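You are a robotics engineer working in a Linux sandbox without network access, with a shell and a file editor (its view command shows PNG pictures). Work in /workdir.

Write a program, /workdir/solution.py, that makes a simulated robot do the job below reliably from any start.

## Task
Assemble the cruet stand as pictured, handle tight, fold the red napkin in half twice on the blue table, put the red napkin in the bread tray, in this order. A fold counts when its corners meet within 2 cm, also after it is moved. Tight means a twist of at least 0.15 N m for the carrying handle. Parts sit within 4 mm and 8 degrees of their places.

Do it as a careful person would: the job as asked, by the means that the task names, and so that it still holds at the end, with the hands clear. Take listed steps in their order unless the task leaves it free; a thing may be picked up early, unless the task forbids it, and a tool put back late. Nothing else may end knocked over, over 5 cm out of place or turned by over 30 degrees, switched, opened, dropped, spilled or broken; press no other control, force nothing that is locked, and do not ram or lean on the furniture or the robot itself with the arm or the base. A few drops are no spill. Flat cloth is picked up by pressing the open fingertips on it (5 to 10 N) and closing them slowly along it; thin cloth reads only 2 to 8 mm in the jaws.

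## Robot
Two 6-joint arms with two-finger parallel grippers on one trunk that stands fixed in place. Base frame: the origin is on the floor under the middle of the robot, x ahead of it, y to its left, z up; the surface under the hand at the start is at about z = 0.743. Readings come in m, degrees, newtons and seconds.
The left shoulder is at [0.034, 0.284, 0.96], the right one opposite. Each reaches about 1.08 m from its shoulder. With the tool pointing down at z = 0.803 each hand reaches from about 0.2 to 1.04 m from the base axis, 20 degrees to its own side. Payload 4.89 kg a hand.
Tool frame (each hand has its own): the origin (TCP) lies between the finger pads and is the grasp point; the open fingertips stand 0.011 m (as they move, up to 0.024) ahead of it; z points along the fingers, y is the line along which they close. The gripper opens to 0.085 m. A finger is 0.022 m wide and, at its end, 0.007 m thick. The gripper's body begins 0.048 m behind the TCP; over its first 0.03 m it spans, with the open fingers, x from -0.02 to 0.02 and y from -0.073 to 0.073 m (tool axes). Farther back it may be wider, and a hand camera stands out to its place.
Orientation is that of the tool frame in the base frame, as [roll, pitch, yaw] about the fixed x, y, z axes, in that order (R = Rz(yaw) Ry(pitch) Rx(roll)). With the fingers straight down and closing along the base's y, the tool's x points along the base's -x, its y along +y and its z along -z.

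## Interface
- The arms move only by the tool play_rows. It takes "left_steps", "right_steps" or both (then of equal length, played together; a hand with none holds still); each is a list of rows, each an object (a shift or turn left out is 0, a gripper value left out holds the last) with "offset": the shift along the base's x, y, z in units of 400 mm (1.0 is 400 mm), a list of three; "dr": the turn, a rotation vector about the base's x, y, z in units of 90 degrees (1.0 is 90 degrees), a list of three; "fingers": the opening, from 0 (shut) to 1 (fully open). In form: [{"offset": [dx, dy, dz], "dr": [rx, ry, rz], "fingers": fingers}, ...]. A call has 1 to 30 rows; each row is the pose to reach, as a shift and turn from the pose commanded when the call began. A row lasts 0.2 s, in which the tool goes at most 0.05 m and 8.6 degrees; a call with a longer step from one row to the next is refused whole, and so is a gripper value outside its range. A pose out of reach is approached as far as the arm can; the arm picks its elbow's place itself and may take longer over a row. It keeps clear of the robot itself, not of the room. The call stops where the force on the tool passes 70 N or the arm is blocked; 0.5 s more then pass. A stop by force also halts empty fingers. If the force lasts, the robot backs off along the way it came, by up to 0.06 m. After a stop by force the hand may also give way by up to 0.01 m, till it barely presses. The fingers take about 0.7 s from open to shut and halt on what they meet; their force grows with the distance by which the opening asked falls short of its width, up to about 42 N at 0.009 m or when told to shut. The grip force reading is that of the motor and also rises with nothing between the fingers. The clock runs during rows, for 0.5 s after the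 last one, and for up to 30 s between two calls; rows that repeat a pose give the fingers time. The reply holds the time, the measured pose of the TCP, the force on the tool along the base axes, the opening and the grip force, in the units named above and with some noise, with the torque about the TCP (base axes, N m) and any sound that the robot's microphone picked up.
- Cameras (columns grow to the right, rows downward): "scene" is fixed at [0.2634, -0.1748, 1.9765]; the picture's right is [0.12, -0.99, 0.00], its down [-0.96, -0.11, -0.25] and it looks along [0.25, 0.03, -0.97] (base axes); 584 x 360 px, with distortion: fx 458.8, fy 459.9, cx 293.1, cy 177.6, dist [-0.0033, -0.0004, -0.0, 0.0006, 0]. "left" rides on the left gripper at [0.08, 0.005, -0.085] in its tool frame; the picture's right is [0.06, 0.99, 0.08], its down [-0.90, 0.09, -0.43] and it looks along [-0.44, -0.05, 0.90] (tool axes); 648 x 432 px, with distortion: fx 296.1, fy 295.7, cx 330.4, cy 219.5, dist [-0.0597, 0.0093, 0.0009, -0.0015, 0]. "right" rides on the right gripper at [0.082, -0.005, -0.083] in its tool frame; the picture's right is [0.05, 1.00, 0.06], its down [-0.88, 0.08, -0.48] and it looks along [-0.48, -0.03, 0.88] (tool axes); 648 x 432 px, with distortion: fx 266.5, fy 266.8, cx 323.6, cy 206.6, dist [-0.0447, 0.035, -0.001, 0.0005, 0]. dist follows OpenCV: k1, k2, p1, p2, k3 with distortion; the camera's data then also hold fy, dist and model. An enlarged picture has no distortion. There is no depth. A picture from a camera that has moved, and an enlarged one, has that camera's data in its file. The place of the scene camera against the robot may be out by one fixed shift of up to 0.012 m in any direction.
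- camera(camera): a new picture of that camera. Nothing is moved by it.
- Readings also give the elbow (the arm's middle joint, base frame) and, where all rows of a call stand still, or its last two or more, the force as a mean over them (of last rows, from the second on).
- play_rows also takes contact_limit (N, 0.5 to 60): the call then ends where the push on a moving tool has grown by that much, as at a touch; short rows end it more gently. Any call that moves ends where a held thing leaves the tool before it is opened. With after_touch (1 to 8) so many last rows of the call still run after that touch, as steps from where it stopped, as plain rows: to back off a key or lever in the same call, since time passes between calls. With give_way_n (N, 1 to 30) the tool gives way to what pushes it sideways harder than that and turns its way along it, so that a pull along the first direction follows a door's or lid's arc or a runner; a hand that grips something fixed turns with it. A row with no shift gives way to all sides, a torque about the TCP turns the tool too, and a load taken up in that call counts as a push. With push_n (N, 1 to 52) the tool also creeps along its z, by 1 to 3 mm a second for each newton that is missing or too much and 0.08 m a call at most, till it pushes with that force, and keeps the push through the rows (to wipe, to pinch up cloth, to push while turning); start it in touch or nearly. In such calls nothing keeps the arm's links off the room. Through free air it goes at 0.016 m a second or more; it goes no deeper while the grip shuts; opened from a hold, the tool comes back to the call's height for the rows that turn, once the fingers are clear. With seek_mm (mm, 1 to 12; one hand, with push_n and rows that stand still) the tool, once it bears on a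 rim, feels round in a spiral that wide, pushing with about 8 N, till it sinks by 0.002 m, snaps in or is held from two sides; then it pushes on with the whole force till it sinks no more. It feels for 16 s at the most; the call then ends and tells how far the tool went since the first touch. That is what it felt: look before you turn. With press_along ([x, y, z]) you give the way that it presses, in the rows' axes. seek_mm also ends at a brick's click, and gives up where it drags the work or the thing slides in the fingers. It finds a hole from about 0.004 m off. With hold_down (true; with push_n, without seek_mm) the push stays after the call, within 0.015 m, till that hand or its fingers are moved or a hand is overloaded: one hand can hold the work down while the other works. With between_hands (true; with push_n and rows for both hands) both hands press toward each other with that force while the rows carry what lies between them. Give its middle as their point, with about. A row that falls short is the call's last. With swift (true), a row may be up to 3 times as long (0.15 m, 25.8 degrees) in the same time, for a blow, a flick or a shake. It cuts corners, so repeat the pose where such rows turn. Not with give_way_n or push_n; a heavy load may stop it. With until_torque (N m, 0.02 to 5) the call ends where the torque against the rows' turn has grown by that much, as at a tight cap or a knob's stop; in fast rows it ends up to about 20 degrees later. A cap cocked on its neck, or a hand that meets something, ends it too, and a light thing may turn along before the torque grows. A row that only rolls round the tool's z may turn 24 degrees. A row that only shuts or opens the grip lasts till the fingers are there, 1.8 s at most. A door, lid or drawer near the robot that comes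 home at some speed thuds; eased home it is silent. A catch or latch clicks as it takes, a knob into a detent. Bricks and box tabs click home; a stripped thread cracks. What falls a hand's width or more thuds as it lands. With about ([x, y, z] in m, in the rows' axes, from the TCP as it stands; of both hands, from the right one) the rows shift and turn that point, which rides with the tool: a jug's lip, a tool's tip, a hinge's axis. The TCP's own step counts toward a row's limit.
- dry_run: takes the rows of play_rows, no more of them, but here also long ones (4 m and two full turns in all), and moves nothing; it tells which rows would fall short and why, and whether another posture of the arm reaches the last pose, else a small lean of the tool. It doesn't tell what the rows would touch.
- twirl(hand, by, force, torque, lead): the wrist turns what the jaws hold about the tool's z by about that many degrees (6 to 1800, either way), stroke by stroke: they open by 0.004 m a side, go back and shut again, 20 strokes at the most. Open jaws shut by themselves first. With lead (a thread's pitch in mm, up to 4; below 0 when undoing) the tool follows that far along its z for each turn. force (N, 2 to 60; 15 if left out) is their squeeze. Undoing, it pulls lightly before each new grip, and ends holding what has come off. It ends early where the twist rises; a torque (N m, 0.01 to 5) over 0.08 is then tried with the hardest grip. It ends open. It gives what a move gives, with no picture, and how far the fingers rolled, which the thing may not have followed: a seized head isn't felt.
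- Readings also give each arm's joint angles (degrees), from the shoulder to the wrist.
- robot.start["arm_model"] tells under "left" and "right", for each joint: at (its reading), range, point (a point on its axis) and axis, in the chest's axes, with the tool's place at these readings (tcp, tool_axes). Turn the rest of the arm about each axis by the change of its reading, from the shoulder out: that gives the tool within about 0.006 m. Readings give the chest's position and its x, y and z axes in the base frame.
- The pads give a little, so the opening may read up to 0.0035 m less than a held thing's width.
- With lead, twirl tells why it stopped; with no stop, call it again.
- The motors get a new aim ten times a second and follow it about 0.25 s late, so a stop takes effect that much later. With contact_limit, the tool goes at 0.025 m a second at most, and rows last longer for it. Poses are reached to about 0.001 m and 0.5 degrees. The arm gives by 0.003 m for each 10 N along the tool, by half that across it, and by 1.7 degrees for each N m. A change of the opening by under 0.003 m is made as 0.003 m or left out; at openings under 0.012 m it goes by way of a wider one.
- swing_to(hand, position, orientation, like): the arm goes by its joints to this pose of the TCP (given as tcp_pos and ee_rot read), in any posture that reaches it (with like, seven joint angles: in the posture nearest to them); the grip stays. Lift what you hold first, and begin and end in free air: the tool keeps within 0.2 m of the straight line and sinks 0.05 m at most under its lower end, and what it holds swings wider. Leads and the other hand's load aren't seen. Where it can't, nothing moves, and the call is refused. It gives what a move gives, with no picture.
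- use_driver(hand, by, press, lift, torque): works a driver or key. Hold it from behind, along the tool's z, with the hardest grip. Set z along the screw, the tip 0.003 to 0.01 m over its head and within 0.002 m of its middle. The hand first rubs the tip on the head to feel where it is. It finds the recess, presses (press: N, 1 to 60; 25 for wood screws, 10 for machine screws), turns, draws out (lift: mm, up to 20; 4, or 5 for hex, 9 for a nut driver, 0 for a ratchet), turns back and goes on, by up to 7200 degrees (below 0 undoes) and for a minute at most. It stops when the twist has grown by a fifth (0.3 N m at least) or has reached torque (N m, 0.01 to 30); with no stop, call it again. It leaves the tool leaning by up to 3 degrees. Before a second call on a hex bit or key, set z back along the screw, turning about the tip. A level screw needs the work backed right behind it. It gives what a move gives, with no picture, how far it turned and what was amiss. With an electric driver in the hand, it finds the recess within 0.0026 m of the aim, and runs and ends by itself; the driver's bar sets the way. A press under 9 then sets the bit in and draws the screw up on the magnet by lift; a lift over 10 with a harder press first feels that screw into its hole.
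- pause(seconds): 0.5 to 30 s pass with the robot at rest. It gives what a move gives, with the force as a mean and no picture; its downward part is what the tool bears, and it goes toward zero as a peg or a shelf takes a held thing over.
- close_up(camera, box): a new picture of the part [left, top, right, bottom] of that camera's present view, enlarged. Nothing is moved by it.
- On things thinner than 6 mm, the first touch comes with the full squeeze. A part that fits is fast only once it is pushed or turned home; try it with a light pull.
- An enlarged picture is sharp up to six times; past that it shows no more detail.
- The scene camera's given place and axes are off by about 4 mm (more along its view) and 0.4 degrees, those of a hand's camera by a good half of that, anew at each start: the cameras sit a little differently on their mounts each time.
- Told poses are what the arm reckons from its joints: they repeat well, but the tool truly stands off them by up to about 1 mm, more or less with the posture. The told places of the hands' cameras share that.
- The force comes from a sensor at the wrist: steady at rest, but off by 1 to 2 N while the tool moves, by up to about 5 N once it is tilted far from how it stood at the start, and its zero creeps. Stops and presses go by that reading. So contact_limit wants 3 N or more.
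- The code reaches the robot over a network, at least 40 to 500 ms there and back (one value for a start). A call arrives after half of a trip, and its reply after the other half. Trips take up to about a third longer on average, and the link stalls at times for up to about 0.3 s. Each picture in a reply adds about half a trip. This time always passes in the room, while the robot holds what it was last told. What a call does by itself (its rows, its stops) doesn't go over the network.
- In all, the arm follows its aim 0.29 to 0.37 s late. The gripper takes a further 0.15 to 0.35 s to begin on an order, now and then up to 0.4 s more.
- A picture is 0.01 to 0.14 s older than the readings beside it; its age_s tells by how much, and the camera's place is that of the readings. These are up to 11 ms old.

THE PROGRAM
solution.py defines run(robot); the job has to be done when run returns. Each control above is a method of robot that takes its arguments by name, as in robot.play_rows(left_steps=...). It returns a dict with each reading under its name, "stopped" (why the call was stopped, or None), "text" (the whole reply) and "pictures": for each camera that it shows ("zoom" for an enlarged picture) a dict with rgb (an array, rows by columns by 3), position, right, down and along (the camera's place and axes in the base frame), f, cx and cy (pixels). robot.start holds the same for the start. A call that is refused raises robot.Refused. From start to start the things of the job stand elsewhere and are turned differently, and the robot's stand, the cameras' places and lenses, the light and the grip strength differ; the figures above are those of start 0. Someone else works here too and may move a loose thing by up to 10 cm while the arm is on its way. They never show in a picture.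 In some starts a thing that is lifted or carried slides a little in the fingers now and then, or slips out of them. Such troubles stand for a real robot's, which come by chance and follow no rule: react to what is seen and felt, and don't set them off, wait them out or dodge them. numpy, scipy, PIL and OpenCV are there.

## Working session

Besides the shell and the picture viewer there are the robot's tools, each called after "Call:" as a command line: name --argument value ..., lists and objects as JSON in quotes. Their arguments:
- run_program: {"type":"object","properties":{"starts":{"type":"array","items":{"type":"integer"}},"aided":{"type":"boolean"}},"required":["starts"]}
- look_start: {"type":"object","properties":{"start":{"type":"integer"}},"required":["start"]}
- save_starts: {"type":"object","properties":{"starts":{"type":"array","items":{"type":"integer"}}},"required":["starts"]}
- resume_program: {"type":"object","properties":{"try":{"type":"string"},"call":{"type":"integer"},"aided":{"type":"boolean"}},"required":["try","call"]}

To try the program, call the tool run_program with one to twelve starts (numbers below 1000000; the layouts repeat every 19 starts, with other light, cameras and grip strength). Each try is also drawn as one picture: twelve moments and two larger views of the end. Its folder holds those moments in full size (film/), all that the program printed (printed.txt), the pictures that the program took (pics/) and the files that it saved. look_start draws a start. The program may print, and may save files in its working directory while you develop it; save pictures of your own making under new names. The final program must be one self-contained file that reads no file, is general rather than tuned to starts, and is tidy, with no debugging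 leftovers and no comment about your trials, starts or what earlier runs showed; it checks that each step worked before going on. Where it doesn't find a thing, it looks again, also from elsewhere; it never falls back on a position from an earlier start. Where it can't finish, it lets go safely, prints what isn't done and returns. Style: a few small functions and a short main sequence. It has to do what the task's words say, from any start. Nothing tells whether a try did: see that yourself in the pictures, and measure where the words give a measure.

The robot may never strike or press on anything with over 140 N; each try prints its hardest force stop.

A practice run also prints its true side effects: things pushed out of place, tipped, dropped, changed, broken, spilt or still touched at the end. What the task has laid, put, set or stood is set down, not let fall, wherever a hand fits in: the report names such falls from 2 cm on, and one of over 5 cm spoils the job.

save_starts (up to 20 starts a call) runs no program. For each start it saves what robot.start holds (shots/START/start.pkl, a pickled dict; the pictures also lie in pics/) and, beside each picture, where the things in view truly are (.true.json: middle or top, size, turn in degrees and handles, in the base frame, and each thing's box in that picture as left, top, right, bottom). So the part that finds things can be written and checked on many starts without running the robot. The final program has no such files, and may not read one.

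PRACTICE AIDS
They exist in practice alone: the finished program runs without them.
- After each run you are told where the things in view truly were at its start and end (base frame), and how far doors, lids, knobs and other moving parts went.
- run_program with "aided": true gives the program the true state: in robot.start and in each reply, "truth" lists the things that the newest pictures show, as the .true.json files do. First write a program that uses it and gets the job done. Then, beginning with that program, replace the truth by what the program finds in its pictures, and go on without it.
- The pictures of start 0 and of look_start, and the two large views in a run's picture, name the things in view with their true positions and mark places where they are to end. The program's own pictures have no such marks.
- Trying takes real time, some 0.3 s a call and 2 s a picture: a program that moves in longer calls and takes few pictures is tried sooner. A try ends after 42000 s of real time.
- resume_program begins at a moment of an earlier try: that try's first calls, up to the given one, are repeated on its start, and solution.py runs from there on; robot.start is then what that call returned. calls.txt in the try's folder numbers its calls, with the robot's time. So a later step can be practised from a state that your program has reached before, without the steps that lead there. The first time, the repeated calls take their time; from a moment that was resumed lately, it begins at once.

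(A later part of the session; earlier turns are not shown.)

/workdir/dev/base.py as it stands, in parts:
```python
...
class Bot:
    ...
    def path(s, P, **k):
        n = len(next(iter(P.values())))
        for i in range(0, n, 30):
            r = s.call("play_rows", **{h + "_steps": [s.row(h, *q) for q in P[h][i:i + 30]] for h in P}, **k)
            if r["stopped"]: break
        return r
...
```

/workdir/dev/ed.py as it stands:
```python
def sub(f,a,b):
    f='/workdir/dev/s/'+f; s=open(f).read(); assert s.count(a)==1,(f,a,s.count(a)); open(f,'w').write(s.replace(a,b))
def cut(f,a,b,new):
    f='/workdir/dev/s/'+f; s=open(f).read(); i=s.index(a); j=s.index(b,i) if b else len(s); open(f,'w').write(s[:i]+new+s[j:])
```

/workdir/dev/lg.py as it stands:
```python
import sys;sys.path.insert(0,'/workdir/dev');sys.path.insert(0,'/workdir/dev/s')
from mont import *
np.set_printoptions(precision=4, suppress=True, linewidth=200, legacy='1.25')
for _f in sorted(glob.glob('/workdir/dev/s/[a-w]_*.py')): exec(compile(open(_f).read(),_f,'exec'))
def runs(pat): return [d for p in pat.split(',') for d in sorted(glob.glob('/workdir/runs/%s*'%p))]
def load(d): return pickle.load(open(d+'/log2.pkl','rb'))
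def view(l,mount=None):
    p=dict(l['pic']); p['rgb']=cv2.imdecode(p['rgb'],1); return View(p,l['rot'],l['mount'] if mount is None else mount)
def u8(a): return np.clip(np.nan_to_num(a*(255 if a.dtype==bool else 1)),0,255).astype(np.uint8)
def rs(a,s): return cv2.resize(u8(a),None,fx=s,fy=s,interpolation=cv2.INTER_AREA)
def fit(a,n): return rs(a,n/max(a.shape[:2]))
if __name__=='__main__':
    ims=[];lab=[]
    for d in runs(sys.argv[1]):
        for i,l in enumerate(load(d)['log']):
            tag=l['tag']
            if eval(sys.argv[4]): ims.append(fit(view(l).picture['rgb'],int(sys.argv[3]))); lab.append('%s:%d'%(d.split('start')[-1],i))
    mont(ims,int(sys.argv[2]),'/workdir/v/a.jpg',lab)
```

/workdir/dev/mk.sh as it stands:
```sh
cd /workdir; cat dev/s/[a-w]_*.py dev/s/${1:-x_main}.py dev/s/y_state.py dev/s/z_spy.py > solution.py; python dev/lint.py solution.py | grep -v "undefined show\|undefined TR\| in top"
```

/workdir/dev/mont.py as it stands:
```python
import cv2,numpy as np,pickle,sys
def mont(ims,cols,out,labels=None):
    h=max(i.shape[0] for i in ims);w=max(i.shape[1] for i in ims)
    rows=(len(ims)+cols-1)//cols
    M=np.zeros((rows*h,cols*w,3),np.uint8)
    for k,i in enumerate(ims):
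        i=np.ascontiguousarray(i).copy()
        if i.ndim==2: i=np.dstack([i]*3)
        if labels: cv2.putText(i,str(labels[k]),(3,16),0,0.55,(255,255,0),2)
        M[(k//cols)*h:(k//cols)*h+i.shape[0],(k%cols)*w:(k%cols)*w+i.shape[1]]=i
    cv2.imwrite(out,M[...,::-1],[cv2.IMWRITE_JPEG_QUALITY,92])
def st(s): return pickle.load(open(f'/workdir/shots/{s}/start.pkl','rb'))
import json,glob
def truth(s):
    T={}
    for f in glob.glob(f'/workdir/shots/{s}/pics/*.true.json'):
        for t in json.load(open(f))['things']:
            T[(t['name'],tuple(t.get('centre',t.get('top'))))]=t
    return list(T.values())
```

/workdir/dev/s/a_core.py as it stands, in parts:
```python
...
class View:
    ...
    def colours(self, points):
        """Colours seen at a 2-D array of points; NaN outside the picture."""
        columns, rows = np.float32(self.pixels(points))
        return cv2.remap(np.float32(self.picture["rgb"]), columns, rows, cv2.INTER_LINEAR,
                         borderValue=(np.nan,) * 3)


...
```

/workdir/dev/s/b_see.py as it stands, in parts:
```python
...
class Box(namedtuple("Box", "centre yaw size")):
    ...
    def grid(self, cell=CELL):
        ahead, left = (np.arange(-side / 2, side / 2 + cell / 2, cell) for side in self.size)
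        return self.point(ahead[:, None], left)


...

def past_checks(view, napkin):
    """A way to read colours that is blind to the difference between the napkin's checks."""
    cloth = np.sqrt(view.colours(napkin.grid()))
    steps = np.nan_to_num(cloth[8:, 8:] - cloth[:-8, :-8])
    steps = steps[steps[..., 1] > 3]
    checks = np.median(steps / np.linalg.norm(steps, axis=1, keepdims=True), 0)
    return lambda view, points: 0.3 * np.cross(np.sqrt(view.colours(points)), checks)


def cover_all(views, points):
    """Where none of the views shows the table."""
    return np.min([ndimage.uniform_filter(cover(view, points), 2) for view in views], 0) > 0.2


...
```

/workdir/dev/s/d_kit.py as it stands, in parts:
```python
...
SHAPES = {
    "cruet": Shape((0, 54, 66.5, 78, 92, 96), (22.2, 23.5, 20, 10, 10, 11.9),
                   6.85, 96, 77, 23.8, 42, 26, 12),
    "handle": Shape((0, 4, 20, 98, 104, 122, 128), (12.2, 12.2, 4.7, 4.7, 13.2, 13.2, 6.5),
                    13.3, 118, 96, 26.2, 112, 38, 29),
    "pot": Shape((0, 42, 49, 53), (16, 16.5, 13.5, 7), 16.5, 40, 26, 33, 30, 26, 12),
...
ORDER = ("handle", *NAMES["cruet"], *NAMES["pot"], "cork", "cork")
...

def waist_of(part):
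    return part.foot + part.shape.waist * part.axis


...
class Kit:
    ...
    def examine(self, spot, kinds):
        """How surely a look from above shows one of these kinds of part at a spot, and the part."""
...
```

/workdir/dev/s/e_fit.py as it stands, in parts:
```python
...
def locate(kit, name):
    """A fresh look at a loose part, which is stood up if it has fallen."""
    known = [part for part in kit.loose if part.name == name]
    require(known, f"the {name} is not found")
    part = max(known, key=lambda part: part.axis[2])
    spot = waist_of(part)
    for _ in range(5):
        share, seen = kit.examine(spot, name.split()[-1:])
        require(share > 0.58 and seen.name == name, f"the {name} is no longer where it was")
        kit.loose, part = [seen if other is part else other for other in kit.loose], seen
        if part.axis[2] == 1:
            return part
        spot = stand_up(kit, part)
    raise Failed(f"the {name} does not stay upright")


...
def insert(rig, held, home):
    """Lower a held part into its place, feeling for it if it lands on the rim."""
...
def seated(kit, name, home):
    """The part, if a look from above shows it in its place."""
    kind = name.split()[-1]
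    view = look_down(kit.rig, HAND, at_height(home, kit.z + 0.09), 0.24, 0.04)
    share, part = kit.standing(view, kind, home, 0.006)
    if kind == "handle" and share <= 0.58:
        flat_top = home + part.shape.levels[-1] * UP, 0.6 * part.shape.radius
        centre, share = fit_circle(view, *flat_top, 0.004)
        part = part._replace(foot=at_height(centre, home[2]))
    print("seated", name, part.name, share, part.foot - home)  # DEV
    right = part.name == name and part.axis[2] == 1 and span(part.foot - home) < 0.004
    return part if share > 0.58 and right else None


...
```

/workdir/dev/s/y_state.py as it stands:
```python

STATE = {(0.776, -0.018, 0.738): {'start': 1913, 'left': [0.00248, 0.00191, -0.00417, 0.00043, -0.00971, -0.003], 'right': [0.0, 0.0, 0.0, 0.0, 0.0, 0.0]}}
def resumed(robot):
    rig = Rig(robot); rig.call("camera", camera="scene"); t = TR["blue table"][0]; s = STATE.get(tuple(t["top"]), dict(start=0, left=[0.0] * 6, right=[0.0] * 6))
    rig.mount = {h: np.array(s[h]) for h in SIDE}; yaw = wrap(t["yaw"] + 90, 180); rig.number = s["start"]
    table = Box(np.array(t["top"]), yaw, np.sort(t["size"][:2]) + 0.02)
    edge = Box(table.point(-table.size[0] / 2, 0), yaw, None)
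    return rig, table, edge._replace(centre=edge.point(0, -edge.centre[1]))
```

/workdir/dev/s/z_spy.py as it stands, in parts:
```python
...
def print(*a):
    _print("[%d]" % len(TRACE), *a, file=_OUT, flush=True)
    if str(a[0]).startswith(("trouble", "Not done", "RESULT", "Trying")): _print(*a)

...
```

```bash
cd /workdir/dev && cat > /tmp/e.py <<'E'
import sys; sys.path.insert(0,'/workdir/dev')
from ed import *
cut('b_see.py','def past_checks','def cover_all','''def past_checks(view, napkin):
    """A way to read colours that is blind to the napkin's checks and heeds shadows little."""
    cloth = np.sqrt(view.colours(napkin.grid()))
    steps = np.nan_to_num(cloth[8:, 8:] - cloth[:-8, :-8])
    checks, shade = np.median(steps[steps[..., 1] > 3], 0), np.nanmedian(cloth, (0, 1))
    weights = np.linalg.qr(np.c_[checks, shade], "complete")[0] * [0, 0.2, 0.6]
    return lambda view, points: np.sqrt(view.colours(points)) @ weights


''')
E
python /tmp/e.py; grep -n "def list_parts" -A26 s/d_kit.py; grep -n "def examine" -A14 s/d_kit.py
```

```text
108:    def list_parts(self, things, bare):
109-        """Look closely at the marked spots, first on the bare table, till all parts are found."""
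110-        depth, fits = CELL * ndimage.distance_transform_edt(things), []
111-        self.loose, sure = [], []
112-        while len(sure) + len(self.fitted) < len(ORDER) and len(fits) < 14:
113-            for part in sure + self.parts()[len(self.loose):]:
114-                for height in np.linspace(0, part.shape.levels[-1], 12):
115-                    near = span(self.grid - part.foot - height * part.axis)
116-                    depth[near < part.shape.radii.max() + 0.006] = 0
117-            if depth.max() < 0.005:
118-                break
119-            spot = self.grid.reshape(-1, 3)[np.argmax(depth + bare * (depth >= 0.005))]
120-            depth[span(self.grid - spot) < 0.02] = 0
121-            with suppress(Failed):
122-                fits.append(self.examine(spot, SHAPES))
123-            self.loose, sure, wanted = [], [], list(ORDER[len(self.fitted):])
124-            for share, part in sorted(fits, key=lambda fit: -fit[0]):
125-                apart = all(gap_to(other, waist_of(part)) > 0.004 for other in self.parts())
126-                if share > 0.58 and part.name in wanted and apart:
127-                    wanted.remove(part.name)
128-                    self.loose.append(part)
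129-                    sure += [part] * int(share > 0.74)
130-        print([(p.name, p.foot, p.axis.round(2)) for p in self.loose], self.stand)  # DEV
131-
132-    def measure_stand(self, rough):
133-        """Fit the stand's outline from above; reads its sockets' colours the first time."""
134-        top = at_height(rough.centre, self.z + STAND_TOP * (self.scale or 1))
185:    def examine(self, spot, kinds):
186-        """How surely a look from above shows one of these kinds of part at a spot, and the part."""
187-        spot = at_height(spot, self.stand.centre[2] if self.stand.outside(spot) < 0 else self.z)
188-        view = look_down(self.rig, HAND, spot + 0.05 * UP, 0.27, 0.05)
189-        fits = [self.standing(view, kind, spot, 0.018) for kind in kinds]
190-        if max(share for share, _ in fits) < 0.75:
191-            view = self.rig.look(HAND, spot, 0.13)
192-            on_napkin = self.napkin.outside(spot) < 0.03
193-            signals = [looks, past_checks(view, self.napkin)] if on_napkin else [looks]
194-            fits += [self.lying(signal, view, kind, spot) for signal in signals for kind in kinds]
195-        print("examine", spot, max(fits, key=lambda fit: fit[0])[1].name, [int(100 * f[0]) for f in fits])  # DEV
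196-        return max(fits, key=lambda fit: fit[0] + 5 * fit[1].shape.radii.max())
197-
198-    def clearance(self, points, without=None):
199-        """How far these points stay from what stands on and beside the table."""
```

```bash
cd /workdir/dev && cat > /tmp/e.py <<'E'
import sys; sys.path.insert(0,'/workdir/dev')
from ed import *
sub('d_kit.py','''        self.loose, sure = [], []
        while len(sure) + len(self.fitted) < len(ORDER) and len(fits) < 14:''','''        self.loose, sure, missing = [], [], ORDER[len(self.fitted):]
        while len(sure) < len(missing) and len(fits) < 14:''')
sub('d_kit.py','self.examine(spot, SHAPES))','self.examine(spot, sorted(set(map(kind_of, missing)))))')
sub('d_kit.py','list(ORDER[len(self.fitted):])','list(missing)')
sub('d_kit.py','''def waist_of(part):''','''def kind_of(name):
    return name.split()[-1]


def waist_of(part):''')
s=open('/workdir/dev/s/e_fit.py').read()
s=s.replace('name.split()[-1:]','[kind_of(name)]').replace('name.split()[-1]','kind_of(name)')
open('/workdir/dev/s/e_fit.py','w').write(s)
E
python /tmp/e.py; grep -n "kind_of" s/*.py; sh mk.sh x_drop2
```

```text
s/d_kit.py:37:def kind_of(name):
s/d_kit.py:126:                fits.append(self.examine(spot, sorted(set(map(kind_of, missing)))))
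s/e_fit.py:124:        share, seen = kit.examine(spot, [kind_of(name)])
s/e_fit.py:212:    kind = kind_of(name)
s/e_fit.py:242:    shape = kit.shape(kind_of(name))
unused: ['assemble', 'front_edge', 'fold_once', 'fold_again', 'turn_to_edge', 'lay_in_tray', 'lies_in_tray', 'resumed'] lines 1324
```

Call:
run_program --starts '[1901,1902,1904,1906,1908,1910,1912,1915]' --aided true

```text
start 1901: the program ran to its end; ended at 734 s after 354 calls; force stops 0; side effects: none; picture: runs/066_start1901/film.png
truly, at the start (base frame, m): cruet stand middle [0.857, 0.208, 0.753], turned -96.0 degrees; oil cruet middle [0.894, 0.345, 0.782], turned 122.0 degrees; vinegar cruet middle [0.723, 0.259, 0.782], turned 52.0 degrees; salt pot middle [0.661, 0.138, 0.761], turned 50.0 degrees; paprika pot middle [0.645, 0.358, 0.761], turned -146.0 degrees; cork stopper middle [0.733, 0.132, 0.746], turned 115.0 degrees; cork stopper middle [0.585, 0.222, 0.746], turned -66.0 degrees; carrying handle middle [0.817, 0.378, 0.798], turned -111.0 degrees; red napkin middle [0.766, -0.105, 0.735], its own corners [[0.603, 0.066, 0.735], [0.597, -0.256, 0.735], [0.92, -0.269, 0.735], [0.926, 0.054, 0.735]], 100% lying open; blue table top [0.85, -0.074, 0.735], turned -92.0 degrees; bread tray inside top [0.709, -0.395, 0.74], turned -107.0 degrees; bread tray middle [0.709, -0.395, 0.747], turned -107.0 degrees
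truly, at the end (base frame, m): cruet stand middle [0.858, 0.207, 0.753], turned -96.0 degrees; oil cruet middle [0.894, 0.247, 0.794], turned 21.0 degrees; vinegar cruet middle [0.885, 0.161, 0.794], turned 52.0 degrees; salt pot middle [0.825, 0.254, 0.773], turned 51.0 degrees; paprika pot middle [0.816, 0.168, 0.773], turned -146.0 degrees; cork stopper middle [0.885, 0.161, 0.841], turned -69.0 degrees; cork stopper middle [0.894, 0.247, 0.841], turned -66.0 degrees; carrying handle middle [0.858, 0.207, 0.823], turned -55.0 degrees; red napkin middle [0.768, -0.102, 0.735], its own corners [[0.608, 0.071, 0.735], [0.596, -0.251, 0.736], [0.919, -0.269, 0.735], [0.93, 0.054, 0.735]], 100% lying open; blue table top [0.85, -0.074, 0.735], turned -92.0 degrees; bread tray inside top [0.709, -0.395, 0.74], turned -107.0 degrees; bread tray middle [0.709, -0.395, 0.747], turned -107.0 degrees; red tape gun middle [0.727, 0.619, 0.764], turned 23.0 degrees
RESULT dropped oil cruet at call 82
Trying again: the way to the oil cruet is blocked

start 1902: the program ran to its end; ended at 563 s after 299 calls; force stops 0; side effects: none; picture: runs/066_start1902/film.png
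truly, at the start (base frame, m): cruet stand middle [0.687, 0.37, 0.769], turned -83.0 degrees; oil cruet middle [0.705, 0.52, 0.798], turned 128.0 degrees; vinegar cruet middle [0.489, 0.51, 0.798], turned 34.0 degrees; salt pot middle [0.565, 0.426, 0.776], turned -132.0 degrees; paprika pot middle [0.548, 0.283, 0.776], turned 109.0 degrees; cork stopper middle [0.488, 0.265, 0.761], turned 48.0 degrees; cork stopper middle [0.562, 0.523, 0.761], turned 104.0 degrees; carrying handle middle [0.631, 0.531, 0.814], turned -127.0 degrees; red napkin middle [0.599, 0.043, 0.75], its own corners [[0.414, 0.189, 0.75], [0.454, -0.131, 0.75], [0.775, -0.097, 0.75], [0.735, 0.223, 0.75]], 100% lying open; blue table top [0.686, 0.08, 0.749], turned -87.0 degrees; bread tray inside top [0.628, -0.26, 0.754], turned -73.0 degrees; bread tray middle [0.628, -0.26, 0.762], turned -73.0 degrees
truly, at the end (base frame, m): cruet stand middle [0.686, 0.37, 0.769], turned -79.0 degrees; oil cruet middle [0.711, 0.421, 0.81], turned -169.0 degrees; vinegar cruet middle [0.726, 0.333, 0.81], turned 34.0 degrees; salt pot middle [0.641, 0.407, 0.789], turned -132.0 degrees; paprika pot middle [0.658, 0.319, 0.789], turned 109.0 degrees; cork stopper middle [0.726, 0.333, 0.86], turned -136.0 degrees; cork stopper middle [0.711, 0.421, 0.86], turned 105.0 degrees; carrying handle middle [0.686, 0.37, 0.841], turned -28.0 degrees; red napkin middle [0.599, 0.045, 0.75], its own corners [[0.413, 0.19, 0.75], [0.455, -0.13, 0.75], [0.774, -0.096, 0.75], [0.733, 0.225, 0.75]], 100% lying open; blue table top [0.686, 0.08, 0.749], turned -87.0 degrees; bread tray inside top [0.628, -0.26, 0.754], turned -73.0 degrees; bread tray middle [0.628, -0.26, 0.762], turned -73.0 degrees; red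 tape gun middle [0.525, 0.778, 0.778], turned -19.0 degrees
RESULT dropped oil cruet at call 80

start 1904: the program ran to its end; ended at 728 s after 343 calls; force stops 0; side effects: none; picture: runs/066_start1904/film.png
truly, at the start (base frame, m): cruet stand middle [0.763, 0.178, 0.757], turned -92.0 degrees; oil cruet middle [0.577, 0.238, 0.787], turned -179.0 degrees; vinegar cruet middle [0.549, 0.326, 0.787], turned 145.0 degrees; salt pot middle [0.645, 0.308, 0.765], turned -119.0 degrees; paprika pot middle [0.551, 0.104, 0.765], turned -127.0 degrees; cork stopper middle [0.656, 0.172, 0.749], turned -52.0 degrees; cork stopper middle [0.622, 0.103, 0.749], turned 15.0 degrees; carrying handle middle [0.834, 0.334, 0.804], turned -87.0 degrees; red napkin middle [0.659, -0.136, 0.737], its own corners [[0.499, 0.037, 0.737], [0.488, -0.285, 0.737], [0.811, -0.302, 0.737], [0.821, 0.021, 0.737]], 100% lying open; blue table top [0.747, -0.099, 0.737], turned -93.0 degrees; bread tray inside top [0.629, -0.435, 0.742], turned -106.0 degrees; bread tray middle [0.629, -0.435, 0.749], turned -106.0 degrees; red tape gun middle [0.704, 0.512, 0.766], turned 23.0 degrees; tumbler middle [0.587, 0.599, 0.783], turned 125.0 degrees; cruet leaflet middle [0.963, 0.17, 0.872], turned -93.0 degrees
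truly, at the end (base frame, m): cruet stand middle [0.764, 0.178, 0.757], turned -91.0 degrees; oil cruet middle [0.798, 0.224, 0.8], turned -179.0 degrees; vinegar cruet middle [0.798, 0.131, 0.8], turned 140.0 degrees; salt pot middle [0.726, 0.226, 0.777], turned -118.0 degrees; paprika pot middle [0.724, 0.133, 0.777], turned -124.0 degrees; cork stopper middle [0.798, 0.224, 0.851], turned -52.0 degrees; cork stopper middle [0.798, 0.131, 0.851], turned -151.0 degrees; carrying handle middle [0.764, 0.178, 0.832], turned -157.0 degrees; red napkin middle [0.659, -0.135, 0.737], its own corners [[0.498, 0.038, 0.737], [0.488, -0.285, 0.738], [0.811, -0.302, 0.737], [0.821, 0.021, 0.737]], 100% lying open; blue table top [0.747, -0.099, 0.737], turned -93.0 degrees; bread tray inside top [0.629, -0.435, 0.742], turned -106.0 degrees; tumbler middle [0.587, 0.599, 0.783], turned 125.0 degrees; bread tray middle [0.629, -0.435, 0.749], turned -106.0 degrees; red tape gun middle [0.704, 0.512, 0.766], turned 23.0 degrees
truly, parts that move: brown carton back top flap turns from 90 (shut) to 0 (open) degrees: 0 at the start, 0 to 0 on the way, 0 at the end; brown carton right top flap turns from 90 (shut) to 0 (open) degrees: -0 at the start, -0 to -0 on the way, -0 at the end
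RESULT dropped handle at call 81
Trying again: the cork slipped out of the fingers

start 1906: the program ran to its end; ended at 629 s after 346 calls; force stops 0; side effects: none; picture: runs/066_start1906/film.png
truly, at the start (base frame, m): cruet stand middle [0.8, 0.176, 0.758], turned -91.0 degrees; oil cruet middle [0.647, 0.33, 0.789], turned 44.0 degrees; vinegar cruet middle [0.603, 0.192, 0.789], turned 32.0 degrees; salt pot middle [0.828, 0.354, 0.766], turned -141.0 degrees; paprika pot middle [0.677, 0.079, 0.766], turned 166.0 degrees; cork stopper middle [0.743, 0.303, 0.75], turned 90.0 degrees; cork stopper middle [0.615, 0.259, 0.75], turned 99.0 degrees; carrying handle middle [0.684, 0.194, 0.806], turned -70.0 degrees; red napkin middle [0.723, -0.11, 0.738], its own corners [[0.56, 0.061, 0.738], [0.554, -0.262, 0.738], [0.877, -0.274, 0.738], [0.882, 0.049, 0.738]], 100% lying open; blue table top [0.807, -0.11, 0.738], turned -90.0 degrees; bread tray inside top [0.686, -0.439, 0.743], turned -91.0 degrees; bread tray middle [0.686, -0.439, 0.751], turned -91.0 degrees
truly, at the end (base frame, m): cruet stand middle [0.801, 0.177, 0.758], turned -87.0 degrees; oil cruet middle [0.832, 0.226, 0.802], turned -53.0 degrees; vinegar cruet middle [0.838, 0.132, 0.802], turned 32.0 degrees; salt pot middle [0.758, 0.222, 0.779], turned -141.0 degrees; paprika pot middle [0.764, 0.129, 0.779], turned 166.0 degrees; cork stopper middle [0.832, 0.226, 0.853], turned 89.0 degrees; cork stopper middle [0.838, 0.132, 0.853], turned -2.0 degrees; carrying handle middle [0.801, 0.177, 0.834], turned -64.0 degrees; red napkin middle [0.726, -0.105, 0.738], its own corners [[0.57, 0.071, 0.738], [0.552, -0.251, 0.738], [0.874, -0.274,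 0.738], [0.89, 0.049, 0.738]], 100% lying open; blue table top [0.807, -0.11, 0.738], turned -90.0 degrees; bread tray inside top [0.686, -0.439, 0.743], turned -91.0 degrees; bread tray middle [0.686, -0.439, 0.751], turned -91.0 degrees; red tape gun middle [0.66, 0.564, 0.767], turned 8.0 degrees
truly, parts that move: brown carton back bottom flap turns from 90 (shut) to 0 (open) degrees: 0 at the start, 0 to 0 on the way, 0 at the end; brown carton right wall turns from 90 (shut) to 0 (open) degrees: 2 at the start, 2 to 2 on the way, 2 at the end
RESULT dropped oil cruet at call 82
Trying again: the oil cruet is no longer where it was

start 1908: the program ran to its end; ended at 578 s after 299 calls; force stops 0; side effects: none; picture: runs/066_start1908/film.png
truly, at the start (base frame, m): cruet stand middle [0.744, 0.331, 0.762], turned -98.0 degrees; oil cruet middle [0.513, 0.396, 0.789], turned 149.0 degrees; vinegar cruet middle [0.817, 0.512, 0.789], turned 54.0 degrees; salt pot middle [0.599, 0.421, 0.769], turned -115.0 degrees; paprika pot middle [0.484, 0.145, 0.769], turned 166.0 degrees; cork stopper middle [0.708, 0.224, 0.755], turned -158.0 degrees; cork stopper middle [0.651, 0.374, 0.755], turned -152.0 degrees; carrying handle middle [0.677, 0.483, 0.804], turned -117.0 degrees; red napkin middle [0.683, 0.025, 0.744], its own corners [[0.509, 0.185, 0.745], [0.525, -0.138, 0.745], [0.847, -0.129, 0.745], [0.832, 0.194, 0.745]], 100% lying open; blue table top [0.763, 0.064, 0.744], turned -90.0 degrees; bread tray inside top [0.662, -0.266, 0.749], turned -83.0 degrees; syrup bottle middle [0.5, 0.696, 0.81], turned -120.0 degrees; craft bottle middle [0.691, 0.698, 0.8], turned -38.0 degrees; bread tray middle [0.662,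 -0.266, 0.757], turned -83.0 degrees; cruet leaflet middle [0.967, 0.345, 0.874], turned -87.0 degrees; red tape gun middle [0.664, 0.801, 0.773], turned 4.0 degrees
truly, at the end (base frame, m): cruet stand middle [0.744, 0.331, 0.762], turned -98.0 degrees; oil cruet middle [0.78, 0.367, 0.8], turned 149.0 degrees; vinegar cruet middle [0.768, 0.286, 0.8], turned 54.0 degrees; salt pot middle [0.715, 0.377, 0.78], turned -85.0 degrees; paprika pot middle [0.703, 0.295, 0.78], turned 166.0 degrees; cork stopper middle [0.78, 0.367, 0.846], turned -158.0 degrees; cork stopper middle [0.768, 0.286, 0.846], turned 64.0 degrees; carrying handle middle [0.744, 0.331, 0.828], turned -53.0 degrees; red napkin middle [0.683, 0.025, 0.745], its own corners [[0.509, 0.185, 0.745], [0.525, -0.138, 0.745], [0.847, -0.128, 0.745], [0.831, 0.195, 0.745]], 100% lying open; blue table top [0.763, 0.064, 0.744], turned -90.0 degrees; bread tray inside top [0.662, -0.266, 0.749], turned -83.0 degrees; syrup bottle middle [0.5, 0.696, 0.81], turned -120.0 degrees; bread tray middle [0.662, -0.266, 0.757], turned -83.0 degrees; craft bottle middle [0.691, 0.698, 0.8], turned -38.0 degrees
RESULT dropped salt pot at call 85

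start 1910: the program ran to its end; ended at 661 s after 299 calls; force stops 0; side effects: none; picture: runs/066_start1910/film.png
truly, at the start (base frame, m): cruet stand middle [0.787, 0.09, 0.765], turned -83.0 degrees; oil cruet middle [0.813, 0.236, 0.792], turned -108.0 degrees; vinegar cruet middle [0.586, 0.244, 0.792], turned -155.0 degrees; salt pot middle [0.575, 0.057, 0.772], turned -123.0 degrees; paprika pot middle [0.668, 0.27, 0.772], turned 120.0 degrees; cork stopper middle [0.699, 0.197, 0.758], turned 141.0 degrees; cork stopper middle [0.606, 0.289, 0.758], turned -169.0 degrees; carrying handle middle [0.855, 0.285, 0.808], turned -105.0 degrees; red napkin middle [0.64, -0.206, 0.748], its own corners [[0.492, -0.022, 0.748], [0.459, -0.343, 0.748], [0.78, -0.383, 0.748], [0.813, -0.062, 0.748]], 100% lying open; blue table top [0.745, -0.177, 0.747], turned -95.0 degrees; bread tray inside top [0.689, -0.528, 0.752], turned -93.0 degrees; tumbler middle [0.635, 0.494, 0.793], turned -5.0 degrees; bread tray middle [0.689, -0.528, 0.76], turned -93.0 degrees
truly, at the end (base frame, m): cruet stand middle [0.788, 0.09, 0.765], turned -79.0 degrees; oil cruet middle [0.809, 0.136, 0.804], turned -108.0 degrees; vinegar cruet middle [0.825, 0.055, 0.804], turned -155.0 degrees; salt pot middle [0.746, 0.124, 0.784], turned -123.0 degrees; paprika pot middle [0.762, 0.042, 0.784], turned 121.0 degrees; cork stopper middle [0.809, 0.136, 0.85], turned 142.0 degrees; cork stopper middle [0.825, 0.055, 0.85], turned -150.0 degrees; carrying handle middle [0.788, 0.09, 0.832], turned 55.0 degrees; red napkin middle [0.64, -0.206, 0.748], its own corners [[0.492, -0.022, 0.748], [0.459, -0.343, 0.748], [0.78, -0.383, 0.748], [0.813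, -0.062, 0.748]], 100% lying open; blue table top [0.745, -0.177, 0.747], turned -95.0 degrees; bread tray inside top [0.689, -0.528, 0.752], turned -93.0 degrees; tumbler middle [0.635, 0.494, 0.793], turned -5.0 degrees; bread tray middle [0.689, -0.528, 0.76], turned -93.0 degrees; red tape gun middle [0.756, 0.45, 0.776], turned 57.0 degrees
truly, parts that move: brown carton right top flap turns from 90 (shut) to 0 (open) degrees: -0 at the start, -0 to -0 on the way, -0 at the end
RESULT dropped paprika pot at call 82

start 1912: the program ran to its end; ended at 1203 s after 523 calls; force stops 0; side effects: none; picture: runs/066_start1912/film.png
truly, at the start (base frame, m): cruet stand middle [0.822, 0.183, 0.75], turned -82.0 degrees; oil cruet middle [0.666, 0.241, 0.777], turned 90.0 degrees; vinegar cruet middle [0.671, 0.356, 0.777], turned 29.0 degrees; salt pot middle [0.693, 0.165, 0.757], turned 68.0 degrees; paprika pot middle [0.779, 0.38, 0.757], turned 81.0 degrees; cork stopper middle [0.808, 0.284, 0.743], turned 171.0 degrees; cork stopper middle [0.733, 0.335, 0.743], turned 34.0 degrees; carrying handle middle [0.913, 0.337, 0.792], turned -107.0 degrees; red napkin middle [0.73, -0.146, 0.732], its own corners [[0.556, 0.014, 0.732], [0.571, -0.309, 0.732], [0.894, -0.3, 0.732], [0.879, 0.023, 0.732]], 100% lying open; blue table top [0.836, -0.12, 0.732], turned -91.0 degrees; bread tray inside top [0.659, -0.434, 0.737], turned -91.0 degrees; red tape gun middle [0.721, 0.554, 0.761], turned 1.0 degrees; bread tray middle [0.659, -0.434, 0.745], turned -91.0 degrees; craft bottle middle [0.885, 0.589, 0.788], turned -129.0 degrees
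truly, at the end (base frame, m): cruet stand middle [0.822, 0.183, 0.75], turned -80.0 degrees; oil cruet middle [0.844, 0.229, 0.788], turned 20.0 degrees; vinegar cruet middle [0.86, 0.147, 0.788], turned 29.0 degrees; salt pot middle [0.781, 0.217, 0.768], turned 68.0 degrees; paprika pot middle [0.796, 0.137, 0.768], turned 82.0 degrees; cork stopper middle [0.86, 0.147, 0.834], turned -133.0 degrees; cork stopper middle [0.844, 0.229, 0.834], turned 32.0 degrees; carrying handle middle [0.822, 0.183, 0.816], turned 92.0 degrees; red napkin middle [0.73, -0.146, 0.732], its own corners [[0.556, 0.014, 0.732], [0.571, -0.309, 0.733], [0.894, -0.3, 0.732], [0.879, 0.023, 0.732]], 100% lying open; blue table top [0.836, -0.12, 0.732], turned -91.0 degrees; bread tray inside top [0.659, -0.434, 0.737], turned -91.0 degrees; bread tray middle [0.659, -0.434, 0.745], turned -91.0 degrees; red tape gun middle [0.721, 0.554, 0.761], turned 1.0 degrees
truly, parts that move: brown carton right top flap turns from 90 (shut) to 0 (open) degrees: -0 at the start, -0 to -0 on the way, -0 at the end; brown carton back top flap turns from 90 (shut) to 0 (open) degrees: 0 at the start, 0 to 0 on the way, 0 at the end
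RESULT dropped handle at call 81
Trying again: the handle is not in the fingers
Trying again: the oil cruet slipped out of the fingers
Trying again: the cork slipped out of the fingers
Trying again: the cork slipped out of the fingers

start 1915: the program ran to its end; ended at 1162 s after 537 calls; force stops 0; side effects: none; picture: runs/066_start1915/film.png
truly, at the start (base frame, m): cruet stand middle [0.712, 0.246, 0.754], turned -95.0 degrees; oil cruet middle [0.552, 0.168, 0.782], turned -63.0 degrees; vinegar cruet middle [0.626, 0.385, 0.782], turned 21.0 degrees; salt pot middle [0.787, 0.416, 0.761], turned -164.0 degrees; paprika pot middle [0.481, 0.197, 0.761], turned -166.0 degrees; cork stopper middle [0.508, 0.296, 0.746], turned 43.0 degrees; cork stopper middle [0.815, 0.288, 0.746], turned 16.0 degrees; carrying handle middle [0.688, 0.462, 0.798], turned -101.0 degrees; red napkin middle [0.666, -0.047, 0.735], its own corners [[0.5, 0.121, 0.736], [0.5, -0.202, 0.736], [0.823, -0.209, 0.736], [0.823, 0.115, 0.736]], 100% lying open; blue table top [0.749, -0.012, 0.735], turned -88.0 degrees; bread tray inside top [0.684, -0.354, 0.74], turned -77.0 degrees; bread tray middle [0.684, -0.354, 0.747], turned -77.0 degrees
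truly, at the end (base frame, m): cruet stand middle [0.713, 0.246, 0.754], turned -94.0 degrees; oil cruet middle [0.747, 0.286, 0.794], turned -64.0 degrees; vinegar cruet middle [0.742, 0.2, 0.794], turned 21.0 degrees; salt pot middle [0.679, 0.291, 0.773], turned -165.0 degrees; paprika pot middle [0.673, 0.205, 0.773], turned -166.0 degrees; cork stopper middle [0.742, 0.2, 0.842], turned -155.0 degrees; cork stopper middle [0.747, 0.286, 0.842], turned 25.0 degrees; carrying handle middle [0.713, 0.246, 0.824], turned -15.0 degrees; red napkin middle [0.666, -0.047, 0.735], its own corners [[0.5, 0.121, 0.736], [0.5, -0.202, 0.736], [0.823, -0.209, 0.736], [0.823, 0.115, 0.736]], 100% lying open; blue table top [0.749, -0.012, 0.735], turned -88.0 degrees; bread tray inside top [0.684, -0.354, 0.74], turned -77.0 degrees; tumbler middle [0.467, 0.656, 0.781], turned -141.0 degrees; red tape gun middle [0.61, 0.63, 0.764], turned 71.0 degrees; bread tray middle [0.684, -0.354, 0.747], turned -77.0 degrees; syrup bottle middle [0.739, 0.64, 0.801], turned 166.0 degrees
truly, parts that move: brown carton right top flap turns from 90 (shut) to 0 (open) degrees: -0 at the start, -0 to -0 on the way, -0 at the end; brown carton back top flap turns from 90 (shut) to 0 (open) degrees: 0 at the start, 0 to 0 on the way, 0 at the end
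RESULT dropped handle at call 81
Trying again: the way to the handle is blocked
Trying again: the way to the handle is blocked
Trying again: the handle is not in the fingers
Trying again: the handle is not in the fingers
```

```bash
cd /workdir && for r in 1915 1912; do grep -n "handle\|Trying\|RESULT" runs/066_start$r/out.txt | grep -v "Box(" | sed -n 2,34p | cut -c1-170; echo; done; cat > dev/q10.py <<'E'
from lg import *
for r in ('1915','1912'):
  D=load(runs('066_start'+r)[0]); last=None
  for i,t in enumerate(D['trace'][:330]):
    h=t['truth'].get('carrying handle',[{}])[0]; k=str([h.get('centre'),h.get('size'),h.get('yaw')])
    if k!=last and i>74 and h.get('centre',[0,0,0])[2]<.77: print(r,i,t['who'][-40:],k); last=k
  print([(i,l['call']) for i,l in enumerate(D['log']) if 'locate' in l['tag'] and l['args'][1:]==(0.13,)])
E
cd dev; python q10.py | head -40
```

```text
9:[63] examine [0.6872 0.4617 0.7347] handle [90]
10:[63] ('handle', 0, 0, 0, array([0.015]), 0.015)
13:[81] RESULT dropped handle at call 81
19:[109] examine [0.5758 0.4858 0.7347] handle [29, -10, 25, -10, 34, 27, 74, 49]
24:[124] examine [0.5944 0.0342 0.7347] handle [-10, -10, 31, -10, 47, 54, 63, 50, 42, 46, 12, 44]
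27:[130] examine [0.5828 0.4976 0.7347] handle [23, 67]
28:[130] stand_up handle 0.010375662837838391 0.02612235068618382 -4.999999999999988 84.5
29:[134] Trying again: the way to the handle is blocked
35:[161] examine [0.5778 0.4859 0.7347] handle [25, -10, 12, -10, 44, 34, 73, 49]
39:[173] examine [0.5966 0.0303 0.7347] handle [25, -10, -10, -10, 51, 52, 63, 44, -7, 51, 12, 36]
40:[176] examine [0.6058 0.0488 0.7347] handle [35, 37, 31, -10, 50, 48, 56, 45, -7, 48, 65, 41]
43:[181] seated handle handle 0.375 [-0.0043 -0.0023  0.    ]
44:[184] examine [0.5841 0.4977 0.7347] handle [17, 68]
45:[184] stand_up handle 0.010361552407647226 0.02612235068618382 5.000000000000003 -84.5
46:[188] Trying again: the way to the handle is blocked
52:[215] examine [0.5778 0.4859 0.7347] handle [29, -10, 21, -10, 47, 34, 71, 53]
53:[218] examine [0.5757 0.0073 0.7347] handle [-10, -10, -10, -10, 47, 66, 67, 61, 48, 46, 12, 39]
56:[227] examine [0.6097 0.0509 0.7347] handle [35, -10, 35, -10, 53, 40, 40, 50, -7, 57, 67, 39]
57:[230] examine [ 0.5644 -0.0092  0.7347] handle [35, -10, -10, -10, 37, 62, 67, 64, 64, 43, 54, 36]
59:[232] seated handle handle 0.3125 [-0.0042 -0.0029  0.    ]
60:[235] examine [0.5814 0.4973 0.7347] handle [21, 77]
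61:[235] stand_up handle 0.008922691070698022 0.009301140017050302 5.000000000000002 -84.5
62:[242] Trying again: the handle is not in the fingers
68:[269] examine [0.5758 0.4858 0.7347] handle [33, -10, 21, -10, 42, 35, 70, 44]
71:[278] examine [0.5965 0.0323 0.7347] handle [35, -10, -10, -10, 44, 35, 62, 47, -7, 35, 12, 36]
73:[284] examine [0.6078 0.0489 0.7347] handle [31, 42, 25, -10, 48, 48, 52, 44, 45, 57, 65, 45]
76:[289] seated handle handle 0.22916666666666666 [-0.0043 -0.0034  0.    ]
77:[292] examine [0.5802 0.4959 0.7347] handle [12, 79]
78:[292] stand_up handle 0.008922691070698022 0.009301140017050302 5.000000000000001 -84.5
79:[299] Trying again: the handle is not in the fingers
85:[326] examine [0.5758 0.4858 0.7347] handle [27, -10, 15, -10, 47, 32, 79, 49]
88:[335] examine [0.5965 0.0323 0.7347] handle [46, -10, -10, -10, 56, 40, 63, 44, 53, 35, 12, 42]
90:[341] examine [ 0.5644 -0.0092  0.7347] handle [31, -10, -10, -10, 26, 62, 65, 61, 56, 52, 87, 56]

9:[63] examine [0.9121 0.3362 0.7319] handle [90]
10:[63] ('handle', 0, 0, 0, array([0.015]), 0.015)
13:[81] RESULT dropped handle at call 81
22:[118] examine [ 0.6682 -0.0827  0.7319] handle [-10, -10, 23, -10, 42, 47, 61, 61, 45, 36, 11, 42]
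23:[121] examine [ 0.6888 -0.047   0.7319] handle [40, 48, 25, -10, 48, 61, 68, 53, 51, 44, 75, 25]
25:[124] examine [ 0.6958 -0.0465  0.7319] handle [31, 64, 81]
26:[124] stand_up handle 0.028759262586685465 0.024800237628793003 -54.99999999999998 34.5
27:[136] examine [0.6507 0.088  0.7319] handle [90]
28:[136] ('handle', 0, 0, 0, array([0.015]), 0.015)
34:[153] Trying again: the handle is not in the fingers
41:[183] examine [0.7914 0.1335 0.7563] handle [44, -10, 40, -10, 45, 62, 75, 61]
44:[188] seated handle handle 0.2916666666666667 [-0.0037 -0.0035  0.    ]
45:[191] examine [0.7863 0.1316 0.7563] handle [52, 71]
46:[191] stand_up handle 0.025036066085414376 0.008830387640555085 -34.99999999999999 54.5
47:[204] examine [0.6504 0.0871 0.7319] handle [-10, 73]
48:[204] stand_up handle 0.028759262586685465 0.024800237628793003 -54.99999999999997 34.5
49:[216] examine [0.6509 0.0877 0.7319] handle [90]
50:[216] ('handle', 0, 0, 0, array([0.015]), 0.015)
60:[262] seated handle handle 0.9 [-0.0004 -0.0003  0.    ]
64:[270] Trying again: the oil cruet slipped out of the fingers
109:[418] Trying again: the cork slipped out of the fingers
120:[470] Trying again: the cork slipped out of the fingers

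1915 75 take/play [[0.603, 0.038, 0.748], [0.027, 0.027, 0.126], -36.0]
[(57, 130), (86, 184), (113, 235), (142, 292), (171, 349), (191, 505)]
1912 75 take/play [[0.668, -0.086, 0.744], [0.025, 0.025, 0.12], -38.0]
1912 79 grip [[0.667, -0.086, 0.744], [0.025, 0.025, 0.12], -38.0]
1912 147 rsist/fit_part/put_home/screw_tight/grip [[0.781, 0.087, 0.758], [0.025, 0.025, 0.12], 161.0]
1912 194 rsist/fit_part/locate/stand_up/take/grip [[0.78, 0.087, 0.758], [0.025, 0.025, 0.12], 160.0]
1912 198 t/locate/stand_up/set_aside/release/grip [[0.66, 0.099, 0.745], [0.025, 0.025, 0.12], 92.0]
1912 199 t/locate/stand_up/set_aside/release/play [[0.661, 0.098, 0.744], [0.025, 0.025, 0.12], 93.0]
1912 207 rsist/fit_part/locate/stand_up/take/grip [[0.662, 0.099, 0.744], [0.025, 0.025, 0.12], 92.0]
[(53, 124), (75, 191), (77, 204), (99, 303), (116, 412), (128, 452), (141, 492)]
```

```bash
cd /workdir && sed -n 27,35p runs/066_start1912/out.txt | cut -c1-200; cat dev/tr.py | head -20; python dev/tr.py 066_start1912 136 150 "carrying handle" | cut -c1-260; cat > dev/q11.py <<'E'
from lg import *
L=load(runs('066_start1915')[0])['log']
idx=[i for i,l in enumerate(L) if l['call'] in (124,176,130)]
mont([fit(view(L[i]).picture['rgb'],420) for i in idx],3,'/workdir/v/a.jpg',[str(L[i]['call']) for i in idx])
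E
cd dev; python q11.py
```

```text
[136] examine [0.6507 0.088  0.7319] handle [90]
[136] ('handle', 0, 0, 0, array([0.015]), 0.015)
[140] carry 0.05569731173841419
[144] short [-0.     -0.0002  0.0086] [0.4, 0.2, 0.2]
[145] seek [ 0.0008 -0.0049  0.0042] [0.7, 1.5, 7.1] None
[146] pushed [ 0.0001 -0.0052  0.0042] [0.0, 1.5, 5.8] 
[147] stroke 149.656488501201 [-0.09, 0.15, 0.01] None
[153] Trying again: the handle is not in the fingers
[169] examine [0.6727 0.3553 0.7319] vinegar cruet [23, 90, 44, 40]
from lg import *
d=runs(sys.argv[1])[0]; T=load(d)['trace']; names=sys.argv[4].split(',') if len(sys.argv)>4 else []
for i in range(int(sys.argv[2]),min(len(T),int(sys.argv[3]))+1):
    t=T[i-1]; s=t['state']
    if t['name'] in ('camera','close_up') and not names: continue
    o=[]
    for h in t['hands']: o+=[h[0],s[h+'_tcp_pos'],np.round(s[h+'_contact_force']).astype(int),s[h+'_gripper_width']]
    print(i,s['t'],t['who'].split('/')[-1],*o,(s['stopped'] or '')[:70],[e[:110] for e in t['extra'] if not e.startswith('stopped')] if t['hands'] else '',*[(x['centre'],x['tilt']) for n in names for k in t['truth'] if n in k for x in t['truth'][k]])
136 297.8 look_down   ([0.648, 0.088, 0.792], 180)
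137 300.0 play l [0.6475, 0.0891, 0.9317] [1 1 1] 0.0397  [] ([0.648, 0.088, 0.792], 180)
138 301.1 play l [0.6481, 0.0875, 0.8966] [0 0 0] 0.0397  [] ([0.648, 0.088, 0.792], 180)
139 304.1 play l [0.6473, 0.0886, 0.8458] [0 0 1] 0.0397  [] ([0.648, 0.088, 0.792], 180)
140 306.4 grip l [0.6473, 0.0887, 0.8458] [0 0 1] 0.0227  [] ([0.648, 0.088, 0.792], 180)
141 309.6 play l [0.8219, 0.1834, 0.9015] [ 0  0 -1] 0.0227  [] ([0.824, 0.183, 0.847], 180)
142 310.8 play l [0.8221, 0.1826, 0.9024] [ 0  0 -1] 0.0227  [] ([0.824, 0.182, 0.848], 179)
143 312.7 play l [0.8211, 0.1849, 0.8853] [0 0 0] 0.0227  [] ([0.823, 0.184, 0.831], 179)
144 314.4 play l [0.8206, 0.1836, 0.8816] [0 0 0] 0.0227 stopped in row 4 (left hand): the force on the tool changed by as much [] ([0.822, 0.183, 0.828], 180)
145 331.9 push l [0.8214, 0.1783, 0.8772] [1 2 7] 0.0237  ['the left tool went since the first touch: [0.0004, -0.0053, -0.0042]'] ([0.822, 0.18, 0.828], 178)
146 334.5 push l [0.8211, 0.178, 0.8772] [0 2 6] 0.023  [] ([0.822, 0.18, 0.828], 178)
147 339.6 screw_tight l [0.8209, 0.1775, 0.8652] [-1  1 10] 0.0208  [] ([0.82, 0.178, 0.827], 178)
148 341.6 grip l [0.8208, 0.1776, 0.8652] [0 1 0] 0.039  ['heard: thud'] ([0.781, 0.087, 0.758], 76)
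149 348.5 play l [0.8208, 0.1779, 0.8691] [0 1 0] 0.039  [] ([0.781, 0.087, 0.758], 76)
150 349.7 play l [0.8207, 0.1777, 0.8748] [1 0 0] 0.039  [] ([0.781, 0.087, 0.758], 76)
```

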